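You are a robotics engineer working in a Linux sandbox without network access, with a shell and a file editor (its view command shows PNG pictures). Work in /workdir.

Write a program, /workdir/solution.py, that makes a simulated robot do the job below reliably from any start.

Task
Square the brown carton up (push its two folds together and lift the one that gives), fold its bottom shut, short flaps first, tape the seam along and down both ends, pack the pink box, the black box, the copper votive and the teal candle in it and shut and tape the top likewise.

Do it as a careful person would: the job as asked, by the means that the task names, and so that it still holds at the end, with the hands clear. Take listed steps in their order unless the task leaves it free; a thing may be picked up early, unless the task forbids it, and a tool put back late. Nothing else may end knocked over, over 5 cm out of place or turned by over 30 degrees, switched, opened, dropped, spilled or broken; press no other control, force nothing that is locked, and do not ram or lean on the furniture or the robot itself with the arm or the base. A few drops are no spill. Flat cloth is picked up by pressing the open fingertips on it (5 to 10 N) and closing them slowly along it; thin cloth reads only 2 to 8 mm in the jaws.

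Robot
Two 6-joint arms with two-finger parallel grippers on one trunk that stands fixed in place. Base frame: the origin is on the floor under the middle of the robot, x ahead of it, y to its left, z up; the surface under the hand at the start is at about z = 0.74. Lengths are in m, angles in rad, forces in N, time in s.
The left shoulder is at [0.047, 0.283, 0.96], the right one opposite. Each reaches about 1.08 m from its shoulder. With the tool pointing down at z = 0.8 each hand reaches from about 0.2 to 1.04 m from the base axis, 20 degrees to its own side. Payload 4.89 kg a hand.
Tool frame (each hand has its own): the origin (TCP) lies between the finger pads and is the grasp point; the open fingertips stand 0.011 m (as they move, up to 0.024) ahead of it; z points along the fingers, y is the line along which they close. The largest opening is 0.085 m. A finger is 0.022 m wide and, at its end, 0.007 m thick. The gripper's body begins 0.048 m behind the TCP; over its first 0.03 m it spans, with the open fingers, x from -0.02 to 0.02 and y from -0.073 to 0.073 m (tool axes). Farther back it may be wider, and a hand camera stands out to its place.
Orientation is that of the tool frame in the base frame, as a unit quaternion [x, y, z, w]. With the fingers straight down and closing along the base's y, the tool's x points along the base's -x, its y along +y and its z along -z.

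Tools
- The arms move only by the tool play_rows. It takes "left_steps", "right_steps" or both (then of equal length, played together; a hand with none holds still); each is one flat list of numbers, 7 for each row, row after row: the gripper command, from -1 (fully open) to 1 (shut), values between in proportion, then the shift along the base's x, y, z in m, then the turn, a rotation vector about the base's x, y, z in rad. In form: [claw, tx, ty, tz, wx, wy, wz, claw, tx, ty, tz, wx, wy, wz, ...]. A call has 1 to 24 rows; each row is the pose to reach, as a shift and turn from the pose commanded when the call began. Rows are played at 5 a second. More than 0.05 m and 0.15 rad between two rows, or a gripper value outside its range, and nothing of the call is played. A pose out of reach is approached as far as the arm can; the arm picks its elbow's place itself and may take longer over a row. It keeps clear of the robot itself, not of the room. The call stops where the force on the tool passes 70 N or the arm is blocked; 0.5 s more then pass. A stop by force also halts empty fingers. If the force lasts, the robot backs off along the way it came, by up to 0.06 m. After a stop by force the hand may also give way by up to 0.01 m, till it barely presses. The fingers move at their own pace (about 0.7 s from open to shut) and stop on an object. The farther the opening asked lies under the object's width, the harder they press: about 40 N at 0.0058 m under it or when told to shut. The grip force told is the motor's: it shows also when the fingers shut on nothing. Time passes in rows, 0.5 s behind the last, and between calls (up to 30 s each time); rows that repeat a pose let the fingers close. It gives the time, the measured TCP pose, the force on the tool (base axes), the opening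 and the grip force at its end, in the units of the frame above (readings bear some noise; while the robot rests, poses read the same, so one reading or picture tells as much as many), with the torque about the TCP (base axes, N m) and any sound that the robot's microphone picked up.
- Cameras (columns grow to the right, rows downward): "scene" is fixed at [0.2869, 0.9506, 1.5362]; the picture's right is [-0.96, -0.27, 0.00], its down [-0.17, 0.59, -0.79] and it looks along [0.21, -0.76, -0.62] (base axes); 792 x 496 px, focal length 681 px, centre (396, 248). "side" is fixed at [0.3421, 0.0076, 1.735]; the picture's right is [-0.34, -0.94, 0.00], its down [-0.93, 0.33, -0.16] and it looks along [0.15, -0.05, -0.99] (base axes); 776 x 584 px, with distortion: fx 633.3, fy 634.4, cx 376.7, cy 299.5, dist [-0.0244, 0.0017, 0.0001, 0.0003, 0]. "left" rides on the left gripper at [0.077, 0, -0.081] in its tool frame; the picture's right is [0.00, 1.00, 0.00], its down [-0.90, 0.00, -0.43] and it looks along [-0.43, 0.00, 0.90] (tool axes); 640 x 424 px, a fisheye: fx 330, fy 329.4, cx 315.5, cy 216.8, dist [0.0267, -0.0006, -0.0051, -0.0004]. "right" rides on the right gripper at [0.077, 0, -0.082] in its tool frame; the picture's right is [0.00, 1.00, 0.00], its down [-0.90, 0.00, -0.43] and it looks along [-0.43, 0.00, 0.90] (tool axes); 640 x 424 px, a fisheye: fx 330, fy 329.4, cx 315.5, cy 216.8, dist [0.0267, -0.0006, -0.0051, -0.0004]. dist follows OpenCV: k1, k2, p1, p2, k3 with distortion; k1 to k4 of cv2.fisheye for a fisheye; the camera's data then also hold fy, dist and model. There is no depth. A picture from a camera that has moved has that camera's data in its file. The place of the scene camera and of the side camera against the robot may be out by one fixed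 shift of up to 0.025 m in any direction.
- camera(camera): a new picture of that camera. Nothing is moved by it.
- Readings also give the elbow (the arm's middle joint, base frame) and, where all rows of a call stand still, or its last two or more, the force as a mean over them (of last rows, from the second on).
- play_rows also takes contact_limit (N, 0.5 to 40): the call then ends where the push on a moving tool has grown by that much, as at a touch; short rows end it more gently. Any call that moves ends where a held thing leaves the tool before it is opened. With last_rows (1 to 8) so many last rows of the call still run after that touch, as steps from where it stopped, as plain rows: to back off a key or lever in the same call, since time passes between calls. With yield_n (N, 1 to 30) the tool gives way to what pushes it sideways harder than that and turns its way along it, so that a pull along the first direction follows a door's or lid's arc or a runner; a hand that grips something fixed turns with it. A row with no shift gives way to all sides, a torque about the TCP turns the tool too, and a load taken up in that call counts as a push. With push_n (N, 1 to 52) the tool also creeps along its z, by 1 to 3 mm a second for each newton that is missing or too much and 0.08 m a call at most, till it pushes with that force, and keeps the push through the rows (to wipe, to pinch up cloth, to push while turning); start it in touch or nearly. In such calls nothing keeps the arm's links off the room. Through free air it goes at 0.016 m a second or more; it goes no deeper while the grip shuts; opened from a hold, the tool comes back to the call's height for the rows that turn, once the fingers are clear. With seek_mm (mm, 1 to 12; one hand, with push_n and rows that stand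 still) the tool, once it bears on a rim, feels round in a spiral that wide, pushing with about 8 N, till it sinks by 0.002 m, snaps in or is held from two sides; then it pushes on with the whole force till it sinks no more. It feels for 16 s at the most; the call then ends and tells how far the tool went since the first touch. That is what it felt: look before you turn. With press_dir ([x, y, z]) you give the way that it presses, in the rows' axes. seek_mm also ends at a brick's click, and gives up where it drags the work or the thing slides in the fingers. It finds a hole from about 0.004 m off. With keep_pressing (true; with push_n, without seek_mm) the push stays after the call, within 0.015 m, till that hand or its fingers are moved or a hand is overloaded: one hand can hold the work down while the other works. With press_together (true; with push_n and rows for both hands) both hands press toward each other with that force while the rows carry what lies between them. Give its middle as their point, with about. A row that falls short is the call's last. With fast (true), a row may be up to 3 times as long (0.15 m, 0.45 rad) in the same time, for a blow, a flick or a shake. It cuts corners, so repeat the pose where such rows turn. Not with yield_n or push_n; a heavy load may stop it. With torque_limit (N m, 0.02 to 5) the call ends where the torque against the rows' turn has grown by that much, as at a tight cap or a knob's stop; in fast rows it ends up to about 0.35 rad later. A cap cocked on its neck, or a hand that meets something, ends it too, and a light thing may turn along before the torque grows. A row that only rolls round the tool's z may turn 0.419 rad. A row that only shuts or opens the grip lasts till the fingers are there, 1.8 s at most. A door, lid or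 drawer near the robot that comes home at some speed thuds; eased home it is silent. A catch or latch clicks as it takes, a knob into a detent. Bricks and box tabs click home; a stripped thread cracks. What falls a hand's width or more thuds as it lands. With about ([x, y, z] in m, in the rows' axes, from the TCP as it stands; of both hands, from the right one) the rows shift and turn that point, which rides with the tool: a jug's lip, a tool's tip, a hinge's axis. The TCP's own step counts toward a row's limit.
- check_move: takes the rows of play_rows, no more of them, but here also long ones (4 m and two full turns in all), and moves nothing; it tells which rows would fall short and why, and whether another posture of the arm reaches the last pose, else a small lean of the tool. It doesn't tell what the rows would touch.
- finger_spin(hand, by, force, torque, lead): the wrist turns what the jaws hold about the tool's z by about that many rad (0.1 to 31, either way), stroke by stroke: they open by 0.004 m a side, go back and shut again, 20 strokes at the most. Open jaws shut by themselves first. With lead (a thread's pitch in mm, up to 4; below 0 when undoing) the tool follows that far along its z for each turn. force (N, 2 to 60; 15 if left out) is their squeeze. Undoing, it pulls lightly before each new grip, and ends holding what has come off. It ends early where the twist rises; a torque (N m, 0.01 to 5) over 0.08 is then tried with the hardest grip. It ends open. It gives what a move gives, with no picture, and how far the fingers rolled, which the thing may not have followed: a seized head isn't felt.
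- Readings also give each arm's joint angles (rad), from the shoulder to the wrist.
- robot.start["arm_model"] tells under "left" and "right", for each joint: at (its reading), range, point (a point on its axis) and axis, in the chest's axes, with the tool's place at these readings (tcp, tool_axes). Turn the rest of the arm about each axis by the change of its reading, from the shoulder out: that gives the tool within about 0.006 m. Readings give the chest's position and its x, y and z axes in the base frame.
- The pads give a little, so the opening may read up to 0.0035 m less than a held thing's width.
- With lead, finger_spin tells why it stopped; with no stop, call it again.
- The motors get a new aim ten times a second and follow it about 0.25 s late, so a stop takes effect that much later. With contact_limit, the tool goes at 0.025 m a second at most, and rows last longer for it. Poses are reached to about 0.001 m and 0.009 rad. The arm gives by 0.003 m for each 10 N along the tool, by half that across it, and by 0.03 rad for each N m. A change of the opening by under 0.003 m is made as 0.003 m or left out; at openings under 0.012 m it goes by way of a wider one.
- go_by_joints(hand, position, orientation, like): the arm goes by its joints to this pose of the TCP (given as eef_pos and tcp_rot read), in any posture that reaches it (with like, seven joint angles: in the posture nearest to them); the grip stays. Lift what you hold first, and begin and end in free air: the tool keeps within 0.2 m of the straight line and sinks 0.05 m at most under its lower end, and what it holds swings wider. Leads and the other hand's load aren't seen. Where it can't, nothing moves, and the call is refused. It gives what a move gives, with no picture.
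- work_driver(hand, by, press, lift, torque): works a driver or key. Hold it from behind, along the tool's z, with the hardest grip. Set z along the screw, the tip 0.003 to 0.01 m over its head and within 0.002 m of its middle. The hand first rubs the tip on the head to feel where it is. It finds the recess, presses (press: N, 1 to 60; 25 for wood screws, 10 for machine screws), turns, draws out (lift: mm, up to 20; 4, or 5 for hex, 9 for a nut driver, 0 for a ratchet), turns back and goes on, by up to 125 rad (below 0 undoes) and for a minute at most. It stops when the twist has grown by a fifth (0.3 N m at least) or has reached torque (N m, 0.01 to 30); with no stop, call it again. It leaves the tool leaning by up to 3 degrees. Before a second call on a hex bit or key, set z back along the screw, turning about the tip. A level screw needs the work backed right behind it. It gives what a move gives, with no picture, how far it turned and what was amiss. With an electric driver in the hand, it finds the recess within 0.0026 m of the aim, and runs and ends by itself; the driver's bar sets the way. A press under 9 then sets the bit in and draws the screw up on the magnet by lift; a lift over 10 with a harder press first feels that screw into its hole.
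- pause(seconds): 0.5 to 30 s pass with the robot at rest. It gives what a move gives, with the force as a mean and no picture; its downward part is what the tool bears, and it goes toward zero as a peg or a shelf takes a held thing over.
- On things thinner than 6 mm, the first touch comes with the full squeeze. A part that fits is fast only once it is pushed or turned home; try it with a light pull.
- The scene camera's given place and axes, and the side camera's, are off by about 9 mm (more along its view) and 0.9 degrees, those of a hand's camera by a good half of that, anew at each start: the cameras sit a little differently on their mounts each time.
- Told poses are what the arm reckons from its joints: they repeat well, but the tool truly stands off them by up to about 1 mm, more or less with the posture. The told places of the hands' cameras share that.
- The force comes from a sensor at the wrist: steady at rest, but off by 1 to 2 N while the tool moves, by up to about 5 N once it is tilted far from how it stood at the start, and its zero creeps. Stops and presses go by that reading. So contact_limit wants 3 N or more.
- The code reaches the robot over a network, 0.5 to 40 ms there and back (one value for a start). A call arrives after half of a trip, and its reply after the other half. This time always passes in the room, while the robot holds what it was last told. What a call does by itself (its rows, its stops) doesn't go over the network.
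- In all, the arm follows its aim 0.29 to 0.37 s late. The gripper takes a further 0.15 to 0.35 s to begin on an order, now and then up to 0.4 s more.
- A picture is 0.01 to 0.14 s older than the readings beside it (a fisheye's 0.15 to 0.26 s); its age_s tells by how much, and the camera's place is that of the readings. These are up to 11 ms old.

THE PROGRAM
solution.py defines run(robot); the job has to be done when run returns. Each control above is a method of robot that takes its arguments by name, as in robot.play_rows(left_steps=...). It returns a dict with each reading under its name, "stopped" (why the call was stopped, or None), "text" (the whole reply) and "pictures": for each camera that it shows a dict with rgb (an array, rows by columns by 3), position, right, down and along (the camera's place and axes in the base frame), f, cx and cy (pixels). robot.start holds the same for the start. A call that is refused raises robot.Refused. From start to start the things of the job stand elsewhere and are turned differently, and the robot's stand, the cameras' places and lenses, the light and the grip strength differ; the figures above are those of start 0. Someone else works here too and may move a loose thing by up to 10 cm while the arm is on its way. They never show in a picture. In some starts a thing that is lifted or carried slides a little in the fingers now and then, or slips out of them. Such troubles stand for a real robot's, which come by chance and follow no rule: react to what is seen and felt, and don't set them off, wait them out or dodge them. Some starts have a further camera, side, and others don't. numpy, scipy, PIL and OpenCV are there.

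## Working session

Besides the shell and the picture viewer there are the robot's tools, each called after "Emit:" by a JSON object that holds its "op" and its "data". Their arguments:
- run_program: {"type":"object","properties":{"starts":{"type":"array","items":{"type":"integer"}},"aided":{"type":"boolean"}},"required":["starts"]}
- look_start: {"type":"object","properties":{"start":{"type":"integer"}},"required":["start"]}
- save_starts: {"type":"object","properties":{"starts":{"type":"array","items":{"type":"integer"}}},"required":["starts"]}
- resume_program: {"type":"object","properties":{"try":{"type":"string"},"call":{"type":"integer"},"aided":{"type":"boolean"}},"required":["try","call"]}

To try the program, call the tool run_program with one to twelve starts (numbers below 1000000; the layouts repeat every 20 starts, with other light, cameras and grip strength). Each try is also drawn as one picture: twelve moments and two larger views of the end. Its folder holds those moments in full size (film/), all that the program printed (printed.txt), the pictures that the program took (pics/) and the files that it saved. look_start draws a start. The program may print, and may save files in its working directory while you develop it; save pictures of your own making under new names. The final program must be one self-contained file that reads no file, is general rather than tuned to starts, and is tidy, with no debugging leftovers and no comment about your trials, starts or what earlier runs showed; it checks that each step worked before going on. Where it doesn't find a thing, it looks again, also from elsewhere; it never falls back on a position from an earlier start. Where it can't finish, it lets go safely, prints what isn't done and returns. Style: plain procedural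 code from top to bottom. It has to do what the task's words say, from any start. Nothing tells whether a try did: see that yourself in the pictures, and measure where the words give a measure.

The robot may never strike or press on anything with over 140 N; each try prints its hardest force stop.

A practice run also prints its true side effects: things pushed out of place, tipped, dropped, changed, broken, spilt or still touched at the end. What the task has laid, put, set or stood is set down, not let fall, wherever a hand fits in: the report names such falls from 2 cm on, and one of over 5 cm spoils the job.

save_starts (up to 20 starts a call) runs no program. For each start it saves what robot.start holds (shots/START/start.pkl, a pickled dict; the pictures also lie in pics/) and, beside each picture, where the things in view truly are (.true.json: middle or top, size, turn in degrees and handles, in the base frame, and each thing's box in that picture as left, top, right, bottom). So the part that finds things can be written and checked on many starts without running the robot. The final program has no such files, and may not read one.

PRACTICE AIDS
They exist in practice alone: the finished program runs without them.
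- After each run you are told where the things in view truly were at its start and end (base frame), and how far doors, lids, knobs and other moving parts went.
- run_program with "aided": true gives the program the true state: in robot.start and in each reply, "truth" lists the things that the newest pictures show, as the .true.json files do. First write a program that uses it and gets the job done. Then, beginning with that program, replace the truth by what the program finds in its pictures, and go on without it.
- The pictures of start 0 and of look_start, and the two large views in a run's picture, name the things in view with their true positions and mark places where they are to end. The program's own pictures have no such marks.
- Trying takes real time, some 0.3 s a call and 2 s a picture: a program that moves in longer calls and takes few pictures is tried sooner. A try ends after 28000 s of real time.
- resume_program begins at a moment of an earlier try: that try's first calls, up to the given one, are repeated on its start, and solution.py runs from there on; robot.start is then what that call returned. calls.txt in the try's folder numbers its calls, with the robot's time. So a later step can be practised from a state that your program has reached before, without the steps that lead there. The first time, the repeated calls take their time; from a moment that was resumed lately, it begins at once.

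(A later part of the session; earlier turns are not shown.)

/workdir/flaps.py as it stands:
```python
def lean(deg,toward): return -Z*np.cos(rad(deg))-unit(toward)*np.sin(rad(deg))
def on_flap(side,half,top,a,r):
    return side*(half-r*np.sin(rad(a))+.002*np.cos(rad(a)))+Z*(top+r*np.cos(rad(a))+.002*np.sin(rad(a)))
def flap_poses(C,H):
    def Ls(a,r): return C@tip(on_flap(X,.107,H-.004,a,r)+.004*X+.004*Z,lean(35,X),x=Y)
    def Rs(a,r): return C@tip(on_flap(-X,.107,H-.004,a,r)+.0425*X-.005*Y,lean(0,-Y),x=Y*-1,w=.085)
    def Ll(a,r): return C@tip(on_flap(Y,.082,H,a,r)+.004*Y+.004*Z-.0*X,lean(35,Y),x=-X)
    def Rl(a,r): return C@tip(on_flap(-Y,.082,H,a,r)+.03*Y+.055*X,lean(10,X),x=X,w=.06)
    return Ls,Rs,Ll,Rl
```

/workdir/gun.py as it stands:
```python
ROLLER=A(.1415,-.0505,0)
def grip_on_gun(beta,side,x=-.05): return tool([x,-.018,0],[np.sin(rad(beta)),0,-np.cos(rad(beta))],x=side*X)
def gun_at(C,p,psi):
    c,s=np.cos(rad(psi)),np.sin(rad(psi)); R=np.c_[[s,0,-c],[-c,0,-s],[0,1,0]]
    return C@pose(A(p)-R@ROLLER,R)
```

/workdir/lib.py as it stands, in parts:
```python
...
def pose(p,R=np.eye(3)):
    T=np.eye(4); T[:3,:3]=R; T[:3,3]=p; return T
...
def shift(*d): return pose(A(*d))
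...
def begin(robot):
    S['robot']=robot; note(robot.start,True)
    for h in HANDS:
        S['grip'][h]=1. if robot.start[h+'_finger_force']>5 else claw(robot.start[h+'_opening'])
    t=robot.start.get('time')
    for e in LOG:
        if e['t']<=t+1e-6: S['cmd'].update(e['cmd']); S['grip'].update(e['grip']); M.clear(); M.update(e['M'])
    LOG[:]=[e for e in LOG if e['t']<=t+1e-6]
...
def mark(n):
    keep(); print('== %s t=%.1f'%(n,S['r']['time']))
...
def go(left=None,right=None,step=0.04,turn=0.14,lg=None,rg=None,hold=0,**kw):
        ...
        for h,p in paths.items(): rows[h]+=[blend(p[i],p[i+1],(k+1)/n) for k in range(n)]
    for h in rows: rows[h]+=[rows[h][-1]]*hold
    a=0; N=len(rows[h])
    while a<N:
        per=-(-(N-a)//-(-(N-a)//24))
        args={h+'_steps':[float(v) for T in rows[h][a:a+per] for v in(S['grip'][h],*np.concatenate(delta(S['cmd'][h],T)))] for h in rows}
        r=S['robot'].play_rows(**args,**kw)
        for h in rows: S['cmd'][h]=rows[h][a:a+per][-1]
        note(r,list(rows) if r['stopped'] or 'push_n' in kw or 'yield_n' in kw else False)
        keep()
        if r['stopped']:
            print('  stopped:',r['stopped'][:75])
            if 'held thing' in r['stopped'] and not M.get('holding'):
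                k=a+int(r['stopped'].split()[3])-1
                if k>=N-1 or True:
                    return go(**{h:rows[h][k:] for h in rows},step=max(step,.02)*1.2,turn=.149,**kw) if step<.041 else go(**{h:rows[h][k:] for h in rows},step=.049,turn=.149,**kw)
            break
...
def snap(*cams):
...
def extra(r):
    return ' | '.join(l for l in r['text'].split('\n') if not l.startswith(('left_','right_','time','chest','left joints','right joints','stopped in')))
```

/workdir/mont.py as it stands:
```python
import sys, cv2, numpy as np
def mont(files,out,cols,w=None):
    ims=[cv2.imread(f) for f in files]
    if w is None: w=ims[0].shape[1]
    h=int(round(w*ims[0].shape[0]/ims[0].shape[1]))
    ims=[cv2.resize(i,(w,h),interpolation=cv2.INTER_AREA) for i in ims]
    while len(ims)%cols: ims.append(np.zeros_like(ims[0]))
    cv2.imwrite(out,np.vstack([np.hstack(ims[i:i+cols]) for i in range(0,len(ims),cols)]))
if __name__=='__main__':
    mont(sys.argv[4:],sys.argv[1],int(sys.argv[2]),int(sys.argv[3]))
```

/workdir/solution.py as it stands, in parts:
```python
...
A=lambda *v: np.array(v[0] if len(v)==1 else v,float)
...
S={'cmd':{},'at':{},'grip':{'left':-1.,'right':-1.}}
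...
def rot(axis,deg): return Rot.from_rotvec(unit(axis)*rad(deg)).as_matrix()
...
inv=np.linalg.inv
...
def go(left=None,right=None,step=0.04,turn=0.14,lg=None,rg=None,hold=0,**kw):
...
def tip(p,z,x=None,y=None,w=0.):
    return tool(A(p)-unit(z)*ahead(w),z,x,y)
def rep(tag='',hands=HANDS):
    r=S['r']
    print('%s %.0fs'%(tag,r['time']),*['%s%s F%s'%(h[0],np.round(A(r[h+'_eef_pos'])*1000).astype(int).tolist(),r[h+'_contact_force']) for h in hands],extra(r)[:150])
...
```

View /workdir/v/a.png

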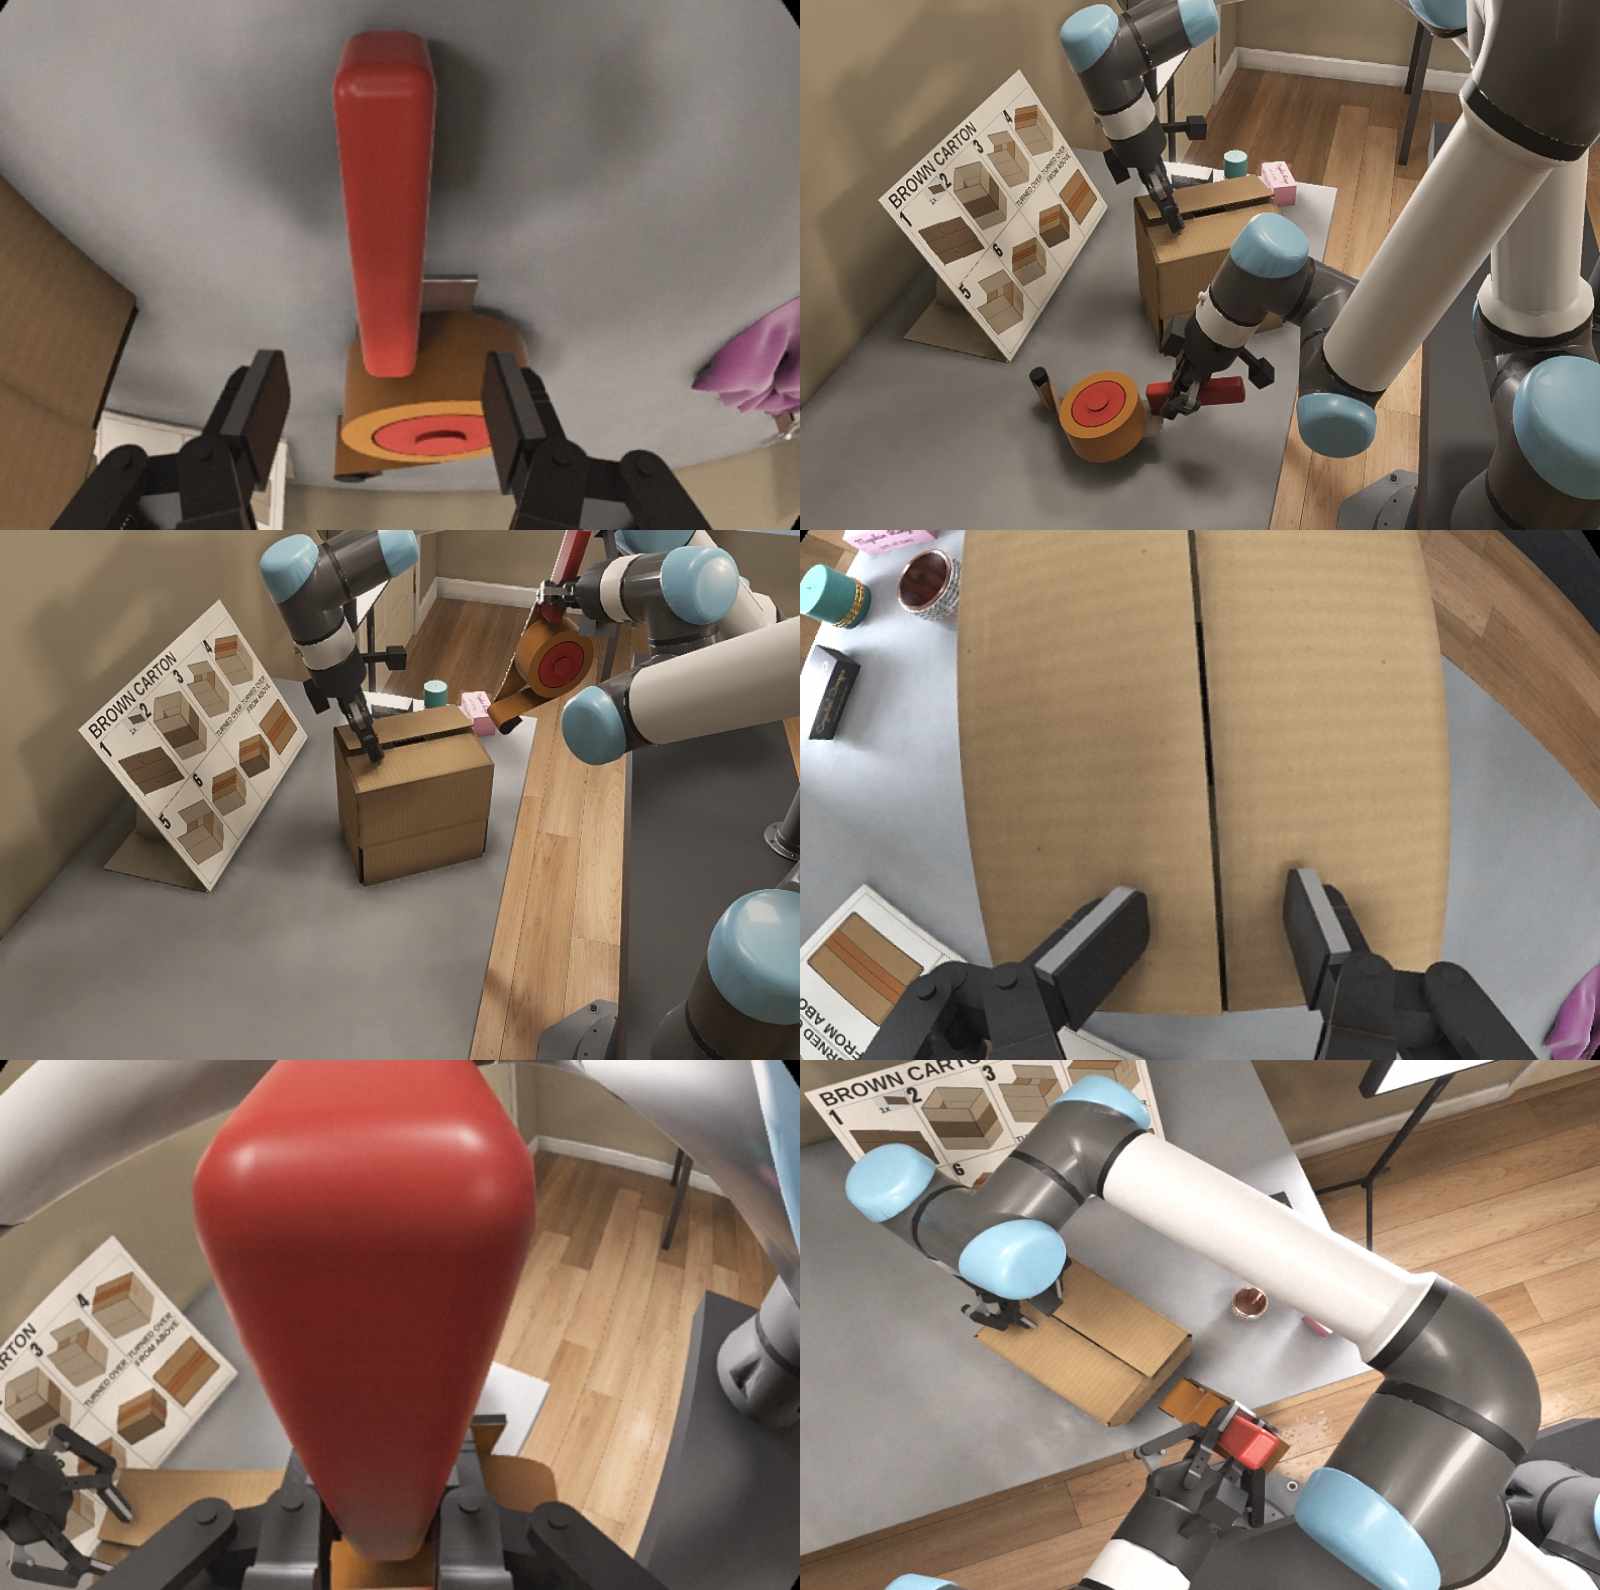

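```bash
cd /workdir && cat >> gun.py <<'E'
def gun_truth(g,cam='scene'):
    t=snap(cam).get('red tape gun')
    if t is None: print('   no gun'); return
    G=inv(S['at']['left']@inv(g)); c=G@A(*t['centre'],1); h=G@A(*t['handles'][0],1); d=(c-h)[:3]
    print('   gun off',(c[:3]*1000).round(),'twist %.1f lean %.1f'%(np.degrees(np.arctan2(d[2],d[0])),np.degrees(np.arctan2(d[1],d[0]))-10.8),'tq',S['r']['left_ft_torque'],S['r']['left_opening'])
E
cat > e1.py <<'E'
def run(robot):
    begin(robot)
    C=pose([.518,.087,.74],rot(Z,33)); H=.182
    g=grip_on_gun(25,-1,-.052)
    T=shift(0,0,.03)@S['cmd']['left']
    gun_truth(g)
    for a in (20,45,0,-20,0):
        go(T@pose([0,0,0],rot(Y,a)),hold=2); print(a); gun_truth(g); robot.pause(seconds=3); gun_truth(g)
    go(gun_at(C,[-.15,0,.135],15)@g,hold=2); rep('pre'); gun_truth(g); mark('pre')
    for x in (-.125,-.121,-.117,-.113):
        go(gun_at(C,[x,0,.135],15)@g,hold=2); rep('x%.3f'%x); gun_truth(g)
    mark('touch')
    for z in (.145,.16,.175):
        go(gun_at(C,[x,0,z],15)@g,step=.005,hold=2); rep('z%.3f'%z); gun_truth(g)
    snap('side'); print(list(S['T']))
E
./mk flaps.py gun.py e1.py 15
```

```text
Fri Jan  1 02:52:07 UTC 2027
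resume 015_start0 call ['110', '145.3', 's', 'play_rows']
```

Emit:
{"op": "resume_program", "data": {"try": "015_start0", "call": 110, "aided": true}}

```text
start 0: the program ran to its end; ended at 184 s after 38 calls; force stops 0; side effects: carton back bottom is still touched; carton front bottom is still touched; tape gun is still touched; picture: runs/016_start0/film.png
truly, at the start (base frame, m): brown carton middle [0.545, 0.16, 0.742], turned -90.0 degrees; pink box middle [0.465, -0.274, 0.763], turned 117.0 degrees; brown carton inside top [0.5, 0.16, 0.823], turned -90.0 degrees; black box middle [0.645, -0.255, 0.757], turned 0.0 degrees; copper votive middle [0.512, -0.15, 0.771], turned 135.0 degrees; teal candle middle [0.559, -0.283, 0.773], turned 24.0 degrees; brown carton left top flap middle [0.632, 0.185, 0.748], turned to 0.0 degrees (shut 90.0, open 0.0); brown carton front top flap middle [0.636, 0.16, 0.742], turned to 0.0 degrees (shut 90.0, open 0.0); brown carton left wall middle [0.545, 0.185, 0.748], turned to 2.0 degrees (shut 90.0, open 0.0); red tape gun middle [0.549, 0.374, 0.769], turned 10.0 degrees; carton leaflet middle [0.884, 0.08, 0.873], turned -90.0 degrees; brown carton left bottom flap middle [0.458, 0.185, 0.748], turned to 0.0 degrees (shut 90.0, open 0.0); brown carton back top flap middle [0.636, 0.0, 0.751], turned to 0.0 degrees (shut 90.0, open 0.0); brown carton front bottom flap middle [0.454, 0.16, 0.742], turned to 0.0 degrees (shut 90.0, open 0.0); brown carton back wall middle [0.545, 0.0, 0.751], turned to 178.0 degrees (shut 90.0, open 0.0); brown carton right top flap middle [0.632, -0.025, 0.745], turned to -0.0 degrees (shut 90.0, open 0.0)
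truly, at the end (base frame, m): brown carton middle [0.475, 0.155, 0.872], turned -146.0 degrees; pink box middle [0.465, -0.274, 0.763], turned 117.0 degrees; brown carton inside top [0.521, 0.087, 0.916], turned -146.0 degrees; black box middle [0.645, -0.255, 0.757], turned 0.0 degrees; copper votive middle [0.512, -0.15, 0.771], turned 135.0 degrees; teal candle middle [0.559, -0.283, 0.773], turned 24.0 degrees; brown carton left bottom flap middle [0.572, 0.124, 0.918], turned to 89.7 degrees (shut 90.0, open 0.0); brown carton back bottom flap middle [0.539, 0.049, 0.928], turned to 82.1 degrees (shut 90.0, open 0.0); brown carton front bottom flap middle [0.498, 0.121, 0.922], turned to 90.0 degrees (shut 90.0, open 0.0); red tape gun middle [0.352, -0.03, 1.035], turned 1.0 degrees; brown carton left wall middle [0.607, 0.146, 0.871], turned to 87.6 degrees (shut 90.0, open 0.0); brown carton back wall middle [0.562, 0.016, 0.872], turned to 92.4 degrees (shut 90.0, open 0.0); brown carton right bottom flap middle [0.465, 0.047, 0.919], turned to 89.7 degrees (shut 90.0, open 0.0); brown carton left top flap middle [0.607, 0.146, 0.784], turned to -0.0 degrees (shut 90.0, open 0.0); brown carton right wall middle [0.43, 0.025, 0.872], turned to 87.6 degrees (shut 90.0, open 0.0); brown carton front top flap middle [0.476, 0.154, 0.78], turned to 1.2 degrees (shut 90.0, open 0.0)
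truly, parts that move: brown carton left top flap turns from 90 (shut) to 0 (open) degrees: 0 at the start, 0 to 0 on the way, -0 at the end; brown carton front top flap turns from 90 (shut) to 0 (open) degrees: 0 at the start, 0 to 1.9 on the way, 1.2 at the end; brown carton left wall turns from 90 (shut) to 0 (open) degrees: 2 at the start, 2 to 87.6 on the way, 87.6 at the end; brown carton left bottom flap turns from 90 (shut) to 0 (open) degrees: 0 at the start, 0 to 90 on the way, 89.7 at the end; brown carton back top flap turns from 90 (shut) to 0 (open) degrees: 0 at the start, 0 to 0 on the way, 0 at the end; brown carton front bottom flap turns from 90 (shut) to 0 (open) degrees: 0 at the start, 0 to 90.2 on the way, 90 at the end; brown carton back wall turns from 90 (shut) to 0 (open) degrees: 178 at the start, 92.4 to 178 on the way, 92.4 at the end; brown carton right top flap turns from 90 (shut) to 0 (open) degrees: -0 at the start, -0 to -0 on the way, -0 at the end
 1.6, -2.4] r[575, 116, 946] F[-2.0, 0.7, 7.8] 
   truth [0.474, 0.155, 0.871] -146.0 90 bbf=82 bw=92 fbf=90 ftf=1 lbf=89 ltf=0 lw=87 rbf=89 rw=87
   gun off [ 2. -1.  0.] twist -1.5 lean -0.6 tq [0.14, 0.3, -0.12] 0.0221
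  short left [-0.003 -0.003 -0.001] [-0.09 -0.07 -0.04] 
x-0.121 176s l[345, -26, 1052] F[-0.4, 0.1, -2.2] r[575, 116, 946] F[-0.8, 1.3, 7.4] 
   truth [0.474, 0.155, 0.872] -146.0 90 bbf=82 bw=92 fbf=90 ftf=1 lbf=89 ltf=0 lw=87 rbf=89 rw=87
   gun off [ 3. -1. -1.] twist -1.9 lean -0.7 tq [-0.12, 0.64, -0.15] 0.0221
  short left [-0.004 -0.003 -0.001] [-0.1  -0.06 -0.03] 
x-0.117 178s l[348, -24, 1052] F[-1.9, -1.0, -2.4] r[576, 116, 946] F[-0.3, 1.7, 7.2] 
   truth [0.474, 0.155, 0.871] -146.0 90 bbf=82 bw=92 fbf=90 ftf=1 lbf=89 ltf=0 lw=87 rbf=89 rw=87
   gun off [ 3.  0. -1.] twist -2.2 lean 0.5 tq [-0.27, 0.82, -0.15] 0.0221
  short left [-0.005 -0.003 -0.001] [-0.1  -0.06 -0.04] 
x-0.113 179s l[350, -22, 1053] F[-3.0, -1.1, -2.4] r[576, 117, 946] F[1.2, 2.6, 6.7] 
   truth [0.475, 0.155, 0.871] -146.0 90 bbf=82 bw=92 fbf=90 ftf=1 lbf=89 ltf=0 lw=87 rbf=89 rw=87
   gun off [ 2. -0. -1.] twist -1.9 lean 0.5 tq [-0.44, 0.98, -0.21] 0.0224
== touch t=178.9
  short left [-0.003 -0.003 -0.001] [-0.1  -0.05 -0.04] 
z0.145 180s l[352, -22, 1062] F[-2.8, -0.8, -3.7] r[576, 117, 946] F[1.7, 2.8, 7.0] 
   truth [0.475, 0.155, 0.871] -146.0 90 bbf=82 bw=92 fbf=90 ftf=1 lbf=89 ltf=0 lw=87 rbf=89 rw=87
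   gun off [ 3.  0. -0.] twist -2.0 lean 0.4 tq [-0.4, 1.04, -0.16] 0.0224
  short left [-0.003 -0.003 -0.002] [-0.1  -0.06 -0.03] 
z0.160 182s l[352, -22, 1077] F[-2.9, -0.6, -3.4] r[576, 117, 946] F[1.8, 3.0, 6.6] 
   truth [0.475, 0.155, 0.871] -146.0 90 bbf=82 bw=92 fbf=90 ftf=1 lbf=89 ltf=0 lw=87 rbf=89 rw=87
   gun off [ 2.  0. -0.] twist -2.0 lean 0.6 tq [-0.34, 1.03, -0.13] 0.0224
  short left [-0.003 -0.003 -0.002] [-0.1  -0.05 -0.04] 
z0.175 184s l[352, -22, 1092] F[-2.4, -0.5, -3.2] r[576, 117, 946] F[2.1, 2.8, 6.6] 
   truth [0.475, 0.155, 0.872] -146.0 90 bbf=82 bw=92 fbf=90 ftf=1 lbf=89 ltf=0 lw=87 rbf=89 rw=87
   gun off [ 2.  0. -0.] twist -1.8 lean 1.0 tq [-0.3, 1.06, -0.18] 0.0224
   truth [0.475, 0.155, 0.872] -146.0 90 bbf=82 bw=92 fbf=90 ftf=1 lbf=89 ltf=0 lw=87 rbf=89 rw=87
['brown carton', 'pink box', 'inside', 'black box', 'copper votive', 'teal candle', 'left bottom flap', 'back bottom flap', 'front bottom flap', 'red tape gun', 'left wall', 'back wall', 'right bottom flap', 'left top flap', 'right wall', 'front top flap']
```

```bash
cd /workdir && grep -v truth runs/016_start0/printed.txt | head -28; python3 mont.py v/a.png 2 800 $(ls runs/016_start0/pics/*.png | tail -4)
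```

```text
   gun off [ 3. -1. -0.] twist -1.6 lean -0.9 tq [0.18, 0.22, -0.12] 0.0221
20
   gun off [ 3. -1. -0.] twist -1.9 lean -1.0 tq [0.28, 0.11, -0.23] 0.0221
   gun off [ 3. -1. -0.] twist -1.9 lean -1.0 tq [0.28, 0.11, -0.23] 0.0221
  short left [-0.002 -0.002 -0.002] [0.11 0.04 0.03] left hand out of reach, approached as far as the arm can: row 4 (row 4: joint 6 at its end (1 is at the shoulder); short by 0.002 m and 0.122 rad)
45
   gun off [ 3. -1. -0.] twist -2.1 lean -0.3 tq [0.53, 0.07, -0.21] 0.0221
   gun off [ 3. -1. -0.] twist -2.1 lean -0.3 tq [0.53, 0.07, -0.21] 0.0221
  short left [-0.003 -0.002 -0.001] [0.11 0.04 0.02] 
0
   gun off [ 3. -1. -0.] twist -1.7 lean -0.6 tq [0.01, 0.16, -0.08] 0.0221
   gun off [ 2. -1. -0.] twist -1.6 lean -0.7 tq [0.01, 0.16, -0.08] 0.0221
  short left [-0.002 -0.003 -0.001] [-0.09 -0.08 -0.03] left hand out of reach, approached as far as the arm can: row 2 (row 2: the arm would meet the other arm; short by 0.0 m and 0.122 rad)
-20
   gun off [ 3. -1. -0.] twist -1.3 lean -0.6 tq [-0.06, 0.12, -0.03] 0.0221
   gun off [ 3. -1. -0.] twist -1.3 lean -0.6 tq [-0.06, 0.12, -0.03] 0.0221
  short left [-0.002 -0.002 -0.001] [-0.08 -0.08 -0.03] 
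0
   gun off [ 3. -0. -0.] twist -2.0 lean -0.4 tq [0.14, 0.15, -0.14] 0.0221
   gun off [ 3. -0. -0.] twist -2.0 lean -0.4 tq [0.14, 0.15, -0.14] 0.0221
  short left [-0.002 -0.002 -0.001] [-0.08 -0.08 -0.04] 
pre 174s l[322, -41, 1053] F[2.1, 2.1, -2.6] r[575, 116, 946] F[-1.9, 0.9, 7.8] 
   gun off [ 2. -1. -0.] twist -1.9 lean -0.8 tq [0.19, 0.23, -0.13] 0.0221
== pre t=173.6
  short left [-0.002 -0.002 -0.001] [-0.08 -0.08 -0.04] 
x-0.125 175s l[343, -28, 1053] F[1.4, 1.6, -2.4] r[575, 116, 946] F[-2.0, 0.7, 7.8] 
   gun off [ 2. -1.  0.] twist -1.5 lean -0.6 tq [0.14, 0.3, -0.12] 0.0221
  short left [-0.003 -0.003 -0.001] [-0.09 -0.07 -0.04] 
```

View /workdir/v/a.png

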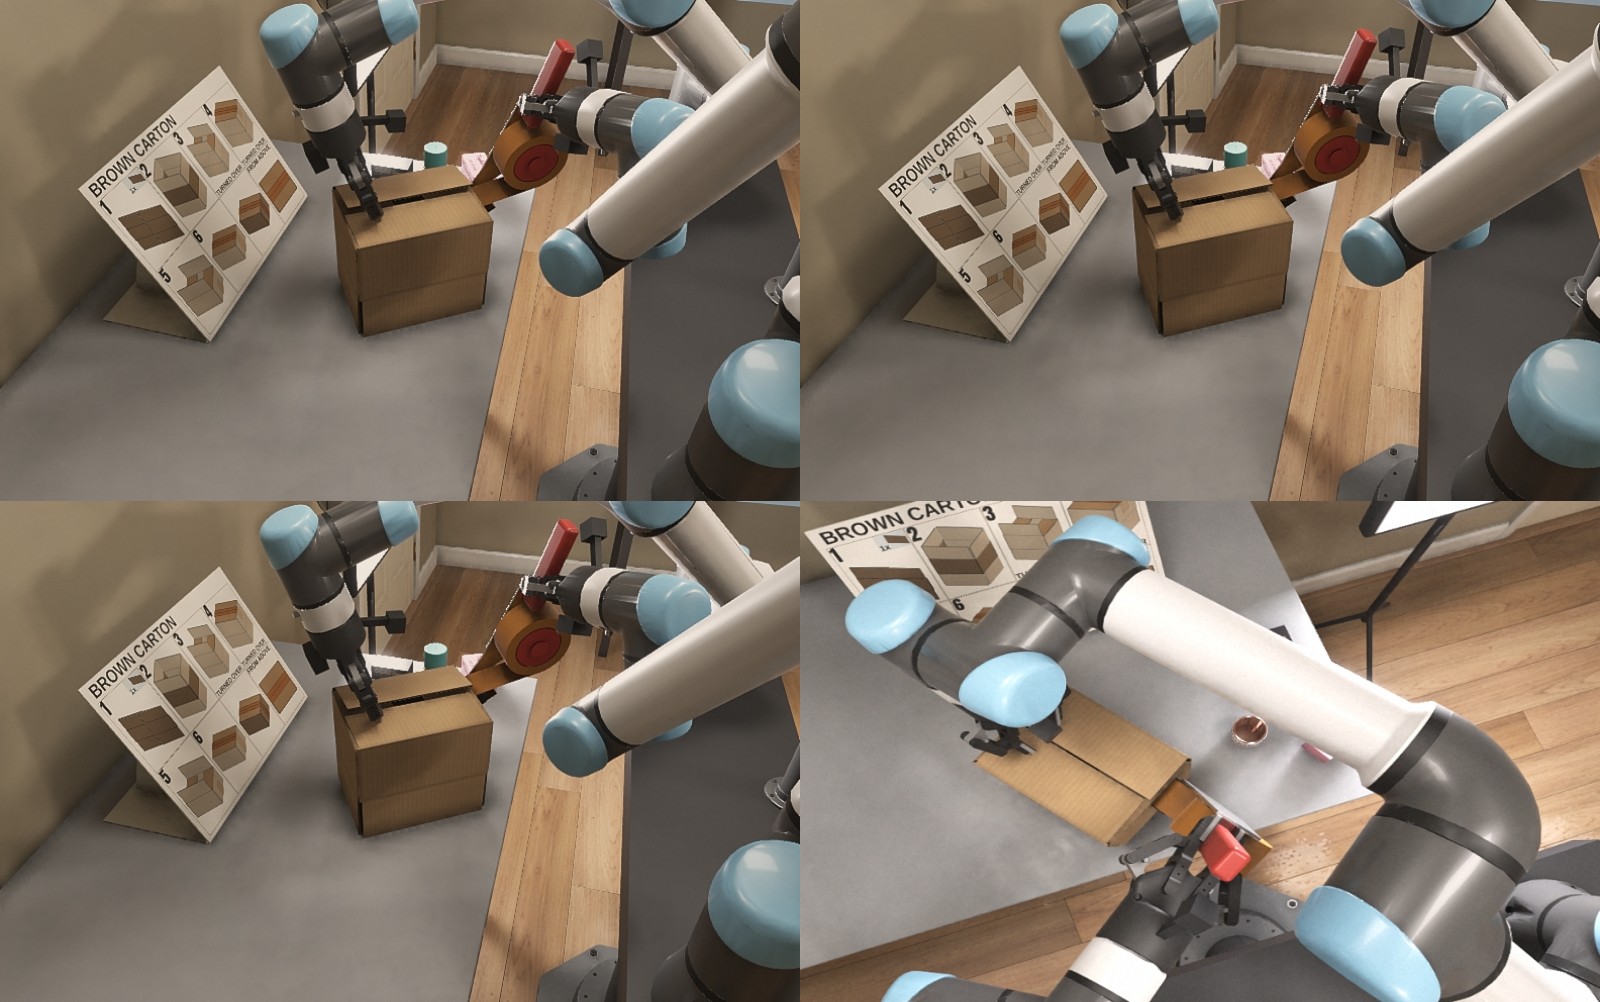

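```bash
cd /workdir && python3 - <<'E'
s=open('lib.py').read()
s=s.replace("""or 'yield_n' in kw else False)""","""or 'yield_n' in kw else [h for h in rows if h+' hand out of reach' in r['text']])
        if 'out of reach' in r['text']: print('  REACH',extra(r)[:200])""")
open('lib.py','w').write(s)
E
cat > e1.py <<'E'
def run(robot):
    begin(robot)
    C=pose([.519,.087,.74],rot(Z,33)); H=.182
    g=grip_on_gun(25,-1,-.054)
    R=S['cmd']['right']
    go(right=shift(0,0,.025)@R,hold=2); go(right=shift(0,0,-.003)@R,hold=2); rep('R'); snap('scene')
    go(gun_at(C,[-.15,0,.135],15)@g,hold=2); rep('pre'); gun_truth(g); mark('pre')
    for x in (-.121,-.114):
        go(gun_at(C,[x,0,.135],15)@g,step=.005,hold=2); rep('x%.3f'%x)
    mark('touch')
    for z in (.16,.184):
        go(gun_at(C,[x,0,z],15)@g,step=.005,hold=2); rep('z%.3f'%z)
    gun_truth(g); mark('edge')
    for p in ((-.113,.192),(-.106,.195),(-.095,.194),(-.07,.194),(-.045,.194)):
        go(gun_at(C,[p[0],0,p[1]],15)@g,step=.005,hold=2); rep(str(p))
    gun_truth(g); snap('side','right'); print(list(S['T'])); mark('top')
E
./mk flaps.py gun.py e1.py 15
```

```text
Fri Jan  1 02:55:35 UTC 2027
resume 015_start0 call ['110', '145.3', 's', 'play_rows']
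```

Emit:
{"op": "resume_program", "data": {"try": "015_start0", "call": 110, "aided": true}}

```text
start 0: the program ran to its end; ended at 166 s after 18 calls; force stops 0; side effects: carton back bottom is still touched; carton front bottom is still touched; tape gun is still touched; picture: runs/017_start0/film.png
truly, at the start (base frame, m): brown carton middle [0.545, 0.16, 0.742], turned -90.0 degrees; pink box middle [0.465, -0.274, 0.763], turned 117.0 degrees; brown carton inside top [0.5, 0.16, 0.823], turned -90.0 degrees; black box middle [0.645, -0.255, 0.757], turned 0.0 degrees; copper votive middle [0.512, -0.15, 0.771], turned 135.0 degrees; teal candle middle [0.559, -0.283, 0.773], turned 24.0 degrees; brown carton left top flap middle [0.632, 0.185, 0.748], turned to 0.0 degrees (shut 90.0, open 0.0); brown carton front top flap middle [0.636, 0.16, 0.742], turned to 0.0 degrees (shut 90.0, open 0.0); brown carton left wall middle [0.545, 0.185, 0.748], turned to 2.0 degrees (shut 90.0, open 0.0); red tape gun middle [0.549, 0.374, 0.769], turned 10.0 degrees; carton leaflet middle [0.884, 0.08, 0.873], turned -90.0 degrees; brown carton left bottom flap middle [0.458, 0.185, 0.748], turned to 0.0 degrees (shut 90.0, open 0.0); brown carton back top flap middle [0.636, 0.0, 0.751], turned to 0.0 degrees (shut 90.0, open 0.0); brown carton front bottom flap middle [0.454, 0.16, 0.742], turned to 0.0 degrees (shut 90.0, open 0.0); brown carton back wall middle [0.545, 0.0, 0.751], turned to 178.0 degrees (shut 90.0, open 0.0); brown carton right top flap middle [0.632, -0.025, 0.745], turned to -0.0 degrees (shut 90.0, open 0.0)
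truly, at the end (base frame, m): brown carton middle [0.477, 0.155, 0.871], turned -147.0 degrees; pink box middle [0.465, -0.274, 0.763], turned 117.0 degrees; brown carton inside top [0.522, 0.087, 0.916], turned -147.0 degrees; black box middle [0.645, -0.255, 0.757], turned 0.0 degrees; copper votive middle [0.512, -0.15, 0.771], turned 135.0 degrees; teal candle middle [0.559, -0.283, 0.773], turned 24.0 degrees; brown carton left bottom flap middle [0.577, 0.123, 0.918], turned to 90.0 degrees (shut 90.0, open 0.0); brown carton back bottom flap middle [0.545, 0.053, 0.922], turned to 90.3 degrees (shut 90.0, open 0.0); red tape gun middle [0.391, 0.002, 1.073], turned -107.0 degrees; brown carton front bottom flap middle [0.499, 0.121, 0.922], turned to 90.3 degrees (shut 90.0, open 0.0); brown carton left wall middle [0.611, 0.145, 0.871], turned to 90.1 degrees (shut 90.0, open 0.0); brown carton back wall middle [0.567, 0.019, 0.871], turned to 89.9 degrees (shut 90.0, open 0.0); brown carton right bottom flap middle [0.466, 0.051, 0.918], turned to 90.0 degrees (shut 90.0, open 0.0); brown carton left top flap middle [0.611, 0.145, 0.784], turned to -0.0 degrees (shut 90.0, open 0.0); brown carton right wall middle [0.432, 0.028, 0.871], turned to 90.1 degrees (shut 90.0, open 0.0); brown carton front top flap middle [0.477, 0.155, 0.78], turned to -0.2 degrees (shut 90.0, open 0.0)
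truly, parts that move: brown carton left top flap turns from 90 (shut) to 0 (open) degrees: 0 at the start, 0 to 0 on the way, -0 at the end; brown carton front top flap turns from 90 (shut) to 0 (open) degrees: 0 at the start, -0.2 to 1.2 on the way, -0.2 at the end; brown carton left wall turns from 90 (shut) to 0 (open) degrees: 2 at the start, 2 to 90.1 on the way, 90.1 at the end; brown carton left bottom flap turns from 90 (shut) to 0 (open) degrees: 0 at the start, 0 to 90 on the way, 90 at the end; brown carton back top flap turns from 90 (shut) to 0 (open) degrees: 0 at the start, 0 to 0 on the way, 0 at the end; brown carton front bottom flap turns from 90 (shut) to 0 (open) degrees: 0 at the start, 0 to 90.3 on the way, 90.3 at the end; brown carton back wall turns from 90 (shut) to 0 (open) degrees: 178 at the start, 89.9 to 178 on the way, 89.9 at the end; brown carton right top flap turns from 90 (shut) to 0 (open) degrees: -0 at the start, -0 to -0 on the way, -0 at the end
R 148s l[333, -32, 1124] F[2.1, 1.9, -2.4] r[575, 116, 944] F[-2.8, 0.8, 11.9] 
   truth [0.474, 0.155, 0.871] -146.0 90 bbf=88 bw=92 fbf=90 ftf=1 lbf=90 ltf=0 lw=87 rbf=90 rw=87
pre 149s l[323, -40, 1055] F[2.0, 2.1, -2.8] r[575, 116, 944] F[-3.0, 0.6, 11.4] 
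   truth [0.474, 0.154, 0.871] -146.0 90 bbf=88 bw=92 fbf=90 ftf=0 lbf=90 ltf=0 lw=87 rbf=90 rw=87
   gun off [ 1. -1. -0.] twist -2.2 lean -0.8 tq [0.09, 0.21, -0.11] 0.0221
== pre t=149.4
x-0.121 152s l[347, -25, 1054] F[0.1, 0.8, -2.6] r[575, 116, 944] F[-2.3, 0.8, 11.6] 
x-0.114 153s l[352, -21, 1054] F[-1.9, -0.7, -2.4] r[576, 116, 944] F[-0.9, 1.7, 11.3] 
== touch t=153.2
z0.160 155s l[352, -21, 1079] F[-2.0, 0.0, -3.3] r[576, 117, 944] F[0.0, 2.5, 11.3] heard: rip
z0.184 157s l[352, -21, 1104] F[-1.4, -0.2, -3.1] r[576, 117, 944] F[-0.2, 2.5, 11.3] heard: rip
   truth [0.475, 0.155, 0.872] -146.0 90 bbf=88 bw=92 fbf=90 ftf=0 lbf=90 ltf=0 lw=87 rbf=90 rw=87
   gun off [ 1. -1. -0.] twist -2.2 lean 0.1 tq [-0.24, 0.75, -0.13] 0.0221
== edge t=157.4
(-0.113, 0.192) 159s l[354, -21, 1111] F[-0.9, 0.2, -2.4] r[576, 116, 944] F[-0.9, 1.7, 11.2] 
(-0.106, 0.195) 160s l[358, -17, 1115] F[-4.2, -2.7, -0.7] r[576, 117, 944] F[0.9, 3.3, 10.6] heard: rip
(-0.095, 0.194) 162s l[367, -12, 1117] F[-5.9, -4.1, 4.3] r[576, 117, 944] F[1.8, 3.9, 9.4] 
(-0.07, 0.194) 164s l[386, 1, 1122] F[-9.7, -8.2, 18.4] r[576, 117, 944] F[2.2, 5.0, 8.1] 
(-0.045, 0.194) 166s l[406, 15, 1124] F[-10.9, -7.5, 24.3] r[576, 117, 944] F[2.6, 4.8, 8.2] 
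   truth [0.477, 0.155, 0.871] -147.0 90 bbf=90 bw=89 fbf=90 ftf=0 lbf=90 ltf=0 lw=90 rbf=90 rw=90
   gun off [-7. 11. -1.] twist -1.5 lean 13.9 tq [-1.56, 1.63, -0.31] 0.0289
   truth [0.477, 0.155, 0.871] -147.0 90 bbf=90 bw=89 fbf=90 ftf=0 lbf=90 ltf=0 lw=90 rbf=90 rw=90
['brown carton', 'pink box', 'inside', 'black box', 'copper votive', 'teal candle', 'left bottom flap', 'back bottom flap', 'red tape gun', 'front bottom flap', 'left wall', 'back wall', 'right bottom flap', 'left top flap', 'right wall', 'front top flap']
== top t=166.2
```

```bash
cd /workdir && head -6 runs/017_start0/printed.txt; python3 mont.py v/a.png 2 800 $(ls runs/017_start0/pics/*.png | tail -4)
```

```text
R 148s l[333, -32, 1124] F[2.1, 1.9, -2.4] r[575, 116, 944] F[-2.8, 0.8, 11.9] 
   truth [0.474, 0.155, 0.871] -146.0 90 bbf=88 bw=92 fbf=90 ftf=1 lbf=90 ltf=0 lw=87 rbf=90 rw=87
pre 149s l[323, -40, 1055] F[2.0, 2.1, -2.8] r[575, 116, 944] F[-3.0, 0.6, 11.4] 
   truth [0.474, 0.154, 0.871] -146.0 90 bbf=88 bw=92 fbf=90 ftf=0 lbf=90 ltf=0 lw=87 rbf=90 rw=87
   gun off [ 1. -1. -0.] twist -2.2 lean -0.8 tq [0.09, 0.21, -0.11] 0.0221
== pre t=149.4
```

View /workdir/v/a.png

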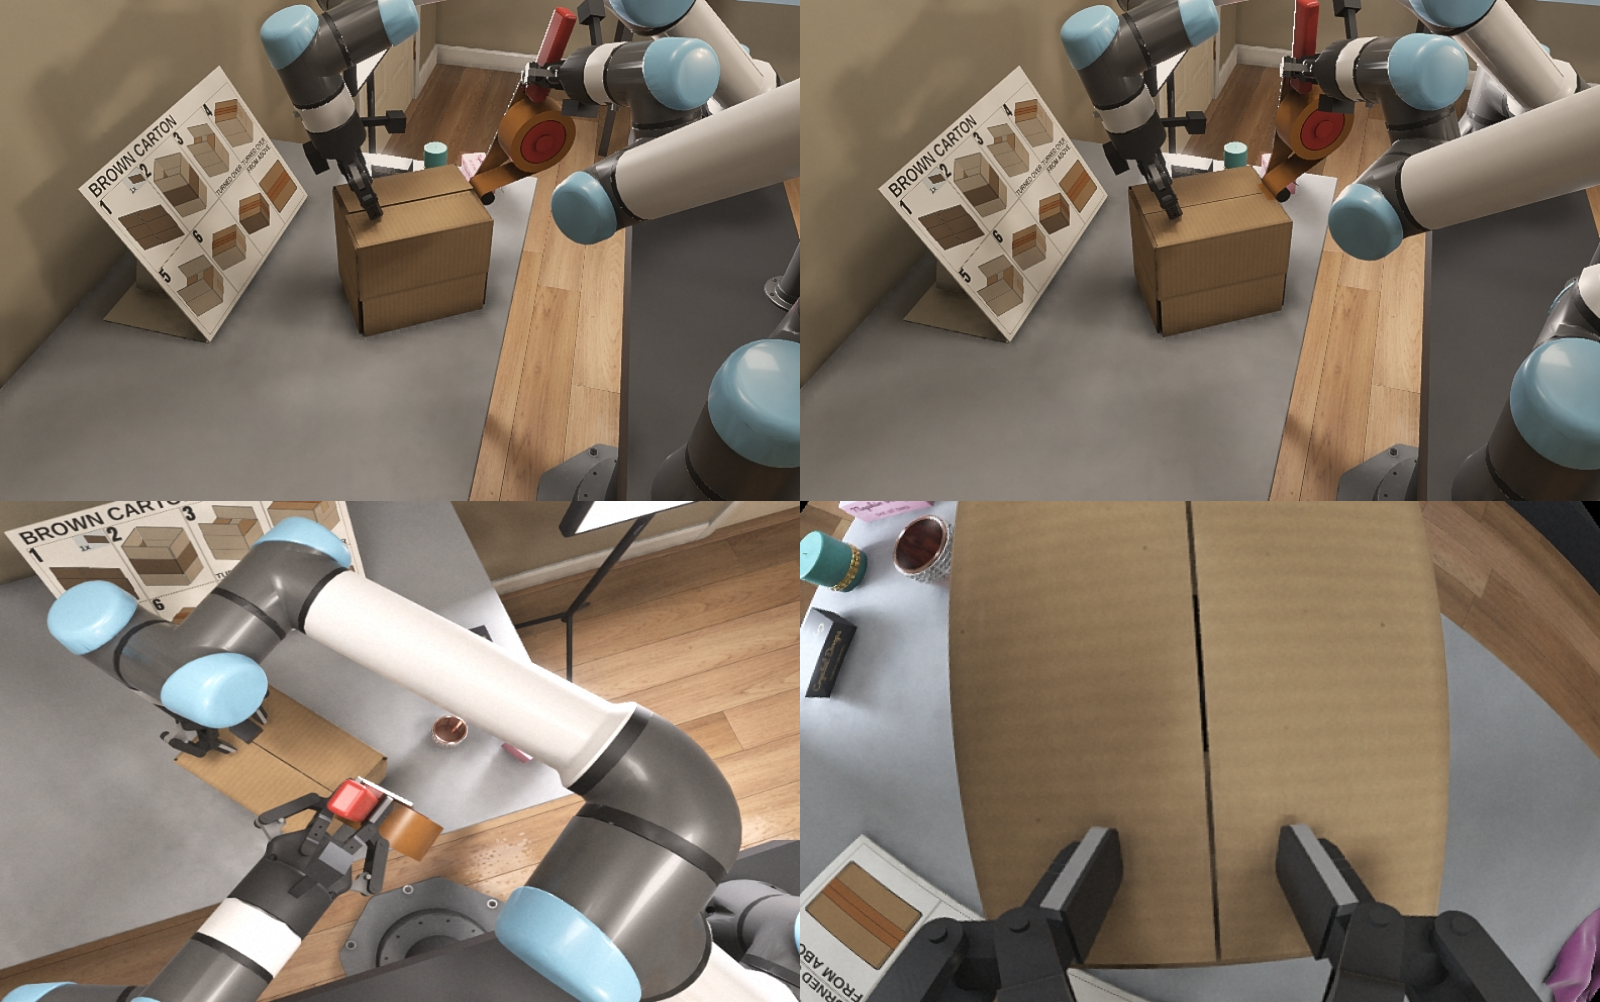

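```bash
cd /workdir && cat > e1.py <<'E'
def run(robot):
    begin(robot)
    C=pose([.519,.087,.74],rot(Z,33)); H=.182
    g=grip_on_gun(25,-1,-.054)
    for p in ((-.116,.194,12),(-.111,.2,8),(-.1,.2,4),(-.097,.197,0),(-.094,.195,0),(-.07,.195,-3),(-.04,.195,-5)):
        go(gun_at(C,[p[0],0,p[1]],p[2])@g,step=.005,hold=2); rep(str(p))
    gun_truth(g); mark('top')
    R=S['cmd']['right']
    go(right=shift(0,0,.04)@R,hold=2); rep('Rup'); snap('scene')
    def Rh(h): return C@tip([-.02,-.06,H+h],lean(40,-Y),x=-X)
    go(right=[C@shift(0,-.12,.04)@inv(C)@S['cmd']['right'],Rh(.03)],rg=0); go(right=Rh(.005),step=.01,hold=2); rep('Rh'); mark('hop')
    for p in ((0,.195,-10),(.05,.195,-15),(.1,.195,-20)):
        go(gun_at(C,[p[0],0,p[1]],p[2])@g,step=.008,hold=2); rep(str(p))
    gun_truth(g); snap('side','right'); mark('end')
E
./mk flaps.py gun.py e1.py 17 157.4
```

```text
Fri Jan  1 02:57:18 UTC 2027
resume 017_start0 call ['119', '157.4', 's', 'play_rows']
```

Emit:
{"op": "resume_program", "data": {"try": "017_start0", "call": 119, "aided": true}}

```text
start 0: the program ran to its end; ended at 186 s after 18 calls; force stops 0; side effects: tape gun is still touched; picture: runs/018_start0/film.png
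truly, at the start (base frame, m): brown carton middle [0.545, 0.16, 0.742], turned -90.0 degrees; pink box middle [0.465, -0.274, 0.763], turned 117.0 degrees; brown carton inside top [0.5, 0.16, 0.823], turned -90.0 degrees; black box middle [0.645, -0.255, 0.757], turned 0.0 degrees; copper votive middle [0.512, -0.15, 0.771], turned 135.0 degrees; teal candle middle [0.559, -0.283, 0.773], turned 24.0 degrees; brown carton left top flap middle [0.632, 0.185, 0.748], turned to 0.0 degrees (shut 90.0, open 0.0); brown carton front top flap middle [0.636, 0.16, 0.742], turned to 0.0 degrees (shut 90.0, open 0.0); brown carton left wall middle [0.545, 0.185, 0.748], turned to 2.0 degrees (shut 90.0, open 0.0); red tape gun middle [0.549, 0.374, 0.769], turned 10.0 degrees; carton leaflet middle [0.884, 0.08, 0.873], turned -90.0 degrees; brown carton left bottom flap middle [0.458, 0.185, 0.748], turned to 0.0 degrees (shut 90.0, open 0.0); brown carton back top flap middle [0.636, 0.0, 0.751], turned to 0.0 degrees (shut 90.0, open 0.0); brown carton front bottom flap middle [0.454, 0.16, 0.742], turned to 0.0 degrees (shut 90.0, open 0.0); brown carton back wall middle [0.545, 0.0, 0.751], turned to 178.0 degrees (shut 90.0, open 0.0); brown carton right top flap middle [0.632, -0.025, 0.745], turned to -0.0 degrees (shut 90.0, open 0.0)
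truly, at the end (base frame, m): brown carton middle [0.475, 0.154, 0.871], turned -146.0 degrees; pink box middle [0.465, -0.274, 0.763], turned 117.0 degrees; brown carton inside top [0.52, 0.086, 0.916], turned -146.0 degrees; black box middle [0.645, -0.255, 0.757], turned 0.0 degrees; copper votive middle [0.512, -0.15, 0.771], turned 135.0 degrees; teal candle middle [0.559, -0.283, 0.773], turned 24.0 degrees; brown carton back bottom flap middle [0.538, 0.048, 0.922], turned to 89.9 degrees (shut 90.0, open 0.0); brown carton back wall middle [0.561, 0.014, 0.871], turned to 92.4 degrees (shut 90.0, open 0.0); red tape gun middle [0.602, 0.142, 1.086], turned -144.0 degrees; brown carton right bottom flap middle [0.464, 0.046, 0.918], turned to 90.0 degrees (shut 90.0, open 0.0); brown carton left bottom flap middle [0.572, 0.122, 0.918], turned to 90.0 degrees (shut 90.0, open 0.0); brown carton front bottom flap middle [0.497, 0.12, 0.922], turned to 90.3 degrees (shut 90.0, open 0.0); brown carton right wall middle [0.429, 0.024, 0.871], turned to 87.6 degrees (shut 90.0, open 0.0); brown carton left wall middle [0.606, 0.143, 0.871], turned to 87.6 degrees (shut 90.0, open 0.0); brown carton back top flap middle [0.56, 0.016, 0.78], turned to 2.1 degrees (shut 90.0, open 0.0); brown carton right top flap middle [0.429, 0.025, 0.784], turned to -0.0 degrees (shut 90.0, open 0.0)
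truly, parts that move: brown carton left top flap turns from 90 (shut) to 0 (open) degrees: 0 at the start, 0 to 0 on the way, -0 at the end; brown carton front top flap turns from 90 (shut) to 0 (open) degrees: 0 at the start, 0 to 1.2 on the way, 0.2 at the end; brown carton left wall turns from 90 (shut) to 0 (open) degrees: 2 at the start, 2 to 87.6 on the way, 87.6 at the end; brown carton left bottom flap turns from 90 (shut) to 0 (open) degrees: 0 at the start, 0 to 90 on the way, 90 at the end; brown carton back top flap turns from 90 (shut) to 0 (open) degrees: 0 at the start, 0 to 2.1 on the way, 2.1 at the end; brown carton front bottom flap turns from 90 (shut) to 0 (open) degrees: 0 at the start, 0 to 90.3 on the way, 90.3 at the end; brown carton back wall turns from 90 (shut) to 0 (open) degrees: 178 at the start, 92.4 to 178 on the way, 92.4 at the end; brown carton right top flap turns from 90 (shut) to 0 (open) degrees: -0 at the start, -0 to -0 on the way, -0 at the end
(-0.116, 0.194, 12) 159s l[360, -17, 1118] F[1.6, 1.8, -3.2] r[575, 116, 944] F[-2.6, 1.2, 11.1] 
(-0.111, 0.2, 8) 161s l[375, -7, 1128] F[1.6, 2.4, -2.9] r[575, 116, 944] F[-2.4, 0.7, 11.4] 
(-0.1, 0.2, 4) 163s l[395, 7, 1132] F[1.8, 1.7, -3.8] r[575, 116, 944] F[-2.4, 1.1, 11.4] 
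(-0.097, 0.197, 0) 165s l[409, 16, 1133] F[0.8, 1.6, 2.4] r[575, 116, 944] F[-2.3, 1.6, 10.6] heard: rip
(-0.094, 0.195, 0) 167s l[411, 18, 1132] F[0.6, 0.9, 8.4] r[575, 116, 944] F[-2.0, 1.5, 10.3] 
(-0.07, 0.195, -3) 169s l[440, 37, 1134] F[1.1, 1.0, 6.0] r[575, 116, 944] F[-2.2, 1.7, 10.2] heard: rip
(-0.04, 0.195, -5) 172s l[471, 56, 1134] F[1.5, 0.6, 5.3] r[575, 116, 944] F[-2.0, 1.3, 9.9] heard: rip
   truth [0.475, 0.153, 0.871] -146.0 90 bbf=89 bw=92 fbf=90 ftf=0 lbf=90 ltf=0 lw=87 rbf=90 rw=87
   gun off [ 1. -0.  0.] twist -0.8 lean 0.4 tq [0.04, 0.05, -0.08] 0.0221
== top t=171.7
  stopped: stopped in row 3 (right hand): the held thing left the tool; the commanded 
Rup 173s l[471, 56, 1134] F[1.8, 1.6, -2.1] r[576, 116, 978] F[-0.3, 1.6, -1.8] 
   truth [0.475, 0.154, 0.871] -146.0 90 bbf=89 bw=92 fbf=90 ftf=0 lbf=90 ltf=0 lw=87 rbf=90 rw=87
Rh 178s l[471, 56, 1134] F[1.5, 1.9, -3.3] r[544, 13, 946] F[0.2, 0.3, -0.6] 
== hop t=177.5
(0, 0.195, -10) 180s l[519, 88, 1135] F[2.0, 1.5, -2.0] r[543, 13, 946] F[0.4, 0.2, -0.5] 
(0.05, 0.195, -15) 183s l[575, 124, 1134] F[1.8, 2.0, -3.4] r[544, 13, 946] F[0.1, 0.3, -0.6] heard: snap, rip
(0.1, 0.195, -20) 186s l[632, 161, 1132] F[2.2, 1.4, -0.3] r[544, 13, 946] F[0.0, 0.3, -0.7] heard: rip
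   truth [0.475, 0.154, 0.871] -146.0 90 bbf=89 bw=92 fbf=90 lbf=90 ltf=0 lw=87 rbf=90 rtf=0 rw=87
   gun off [1. 0. 0.] twist -0.7 lean 0.4 tq [0.26, 0.04, -0.09] 0.0221
   truth [0.475, 0.154, 0.871] -146.0 90 bbf=89 btf=2 bw=92 fbf=90 lbf=90 ltf=0 lw=87 rbf=90 rtf=0 rw=87
== end t=185.9
```

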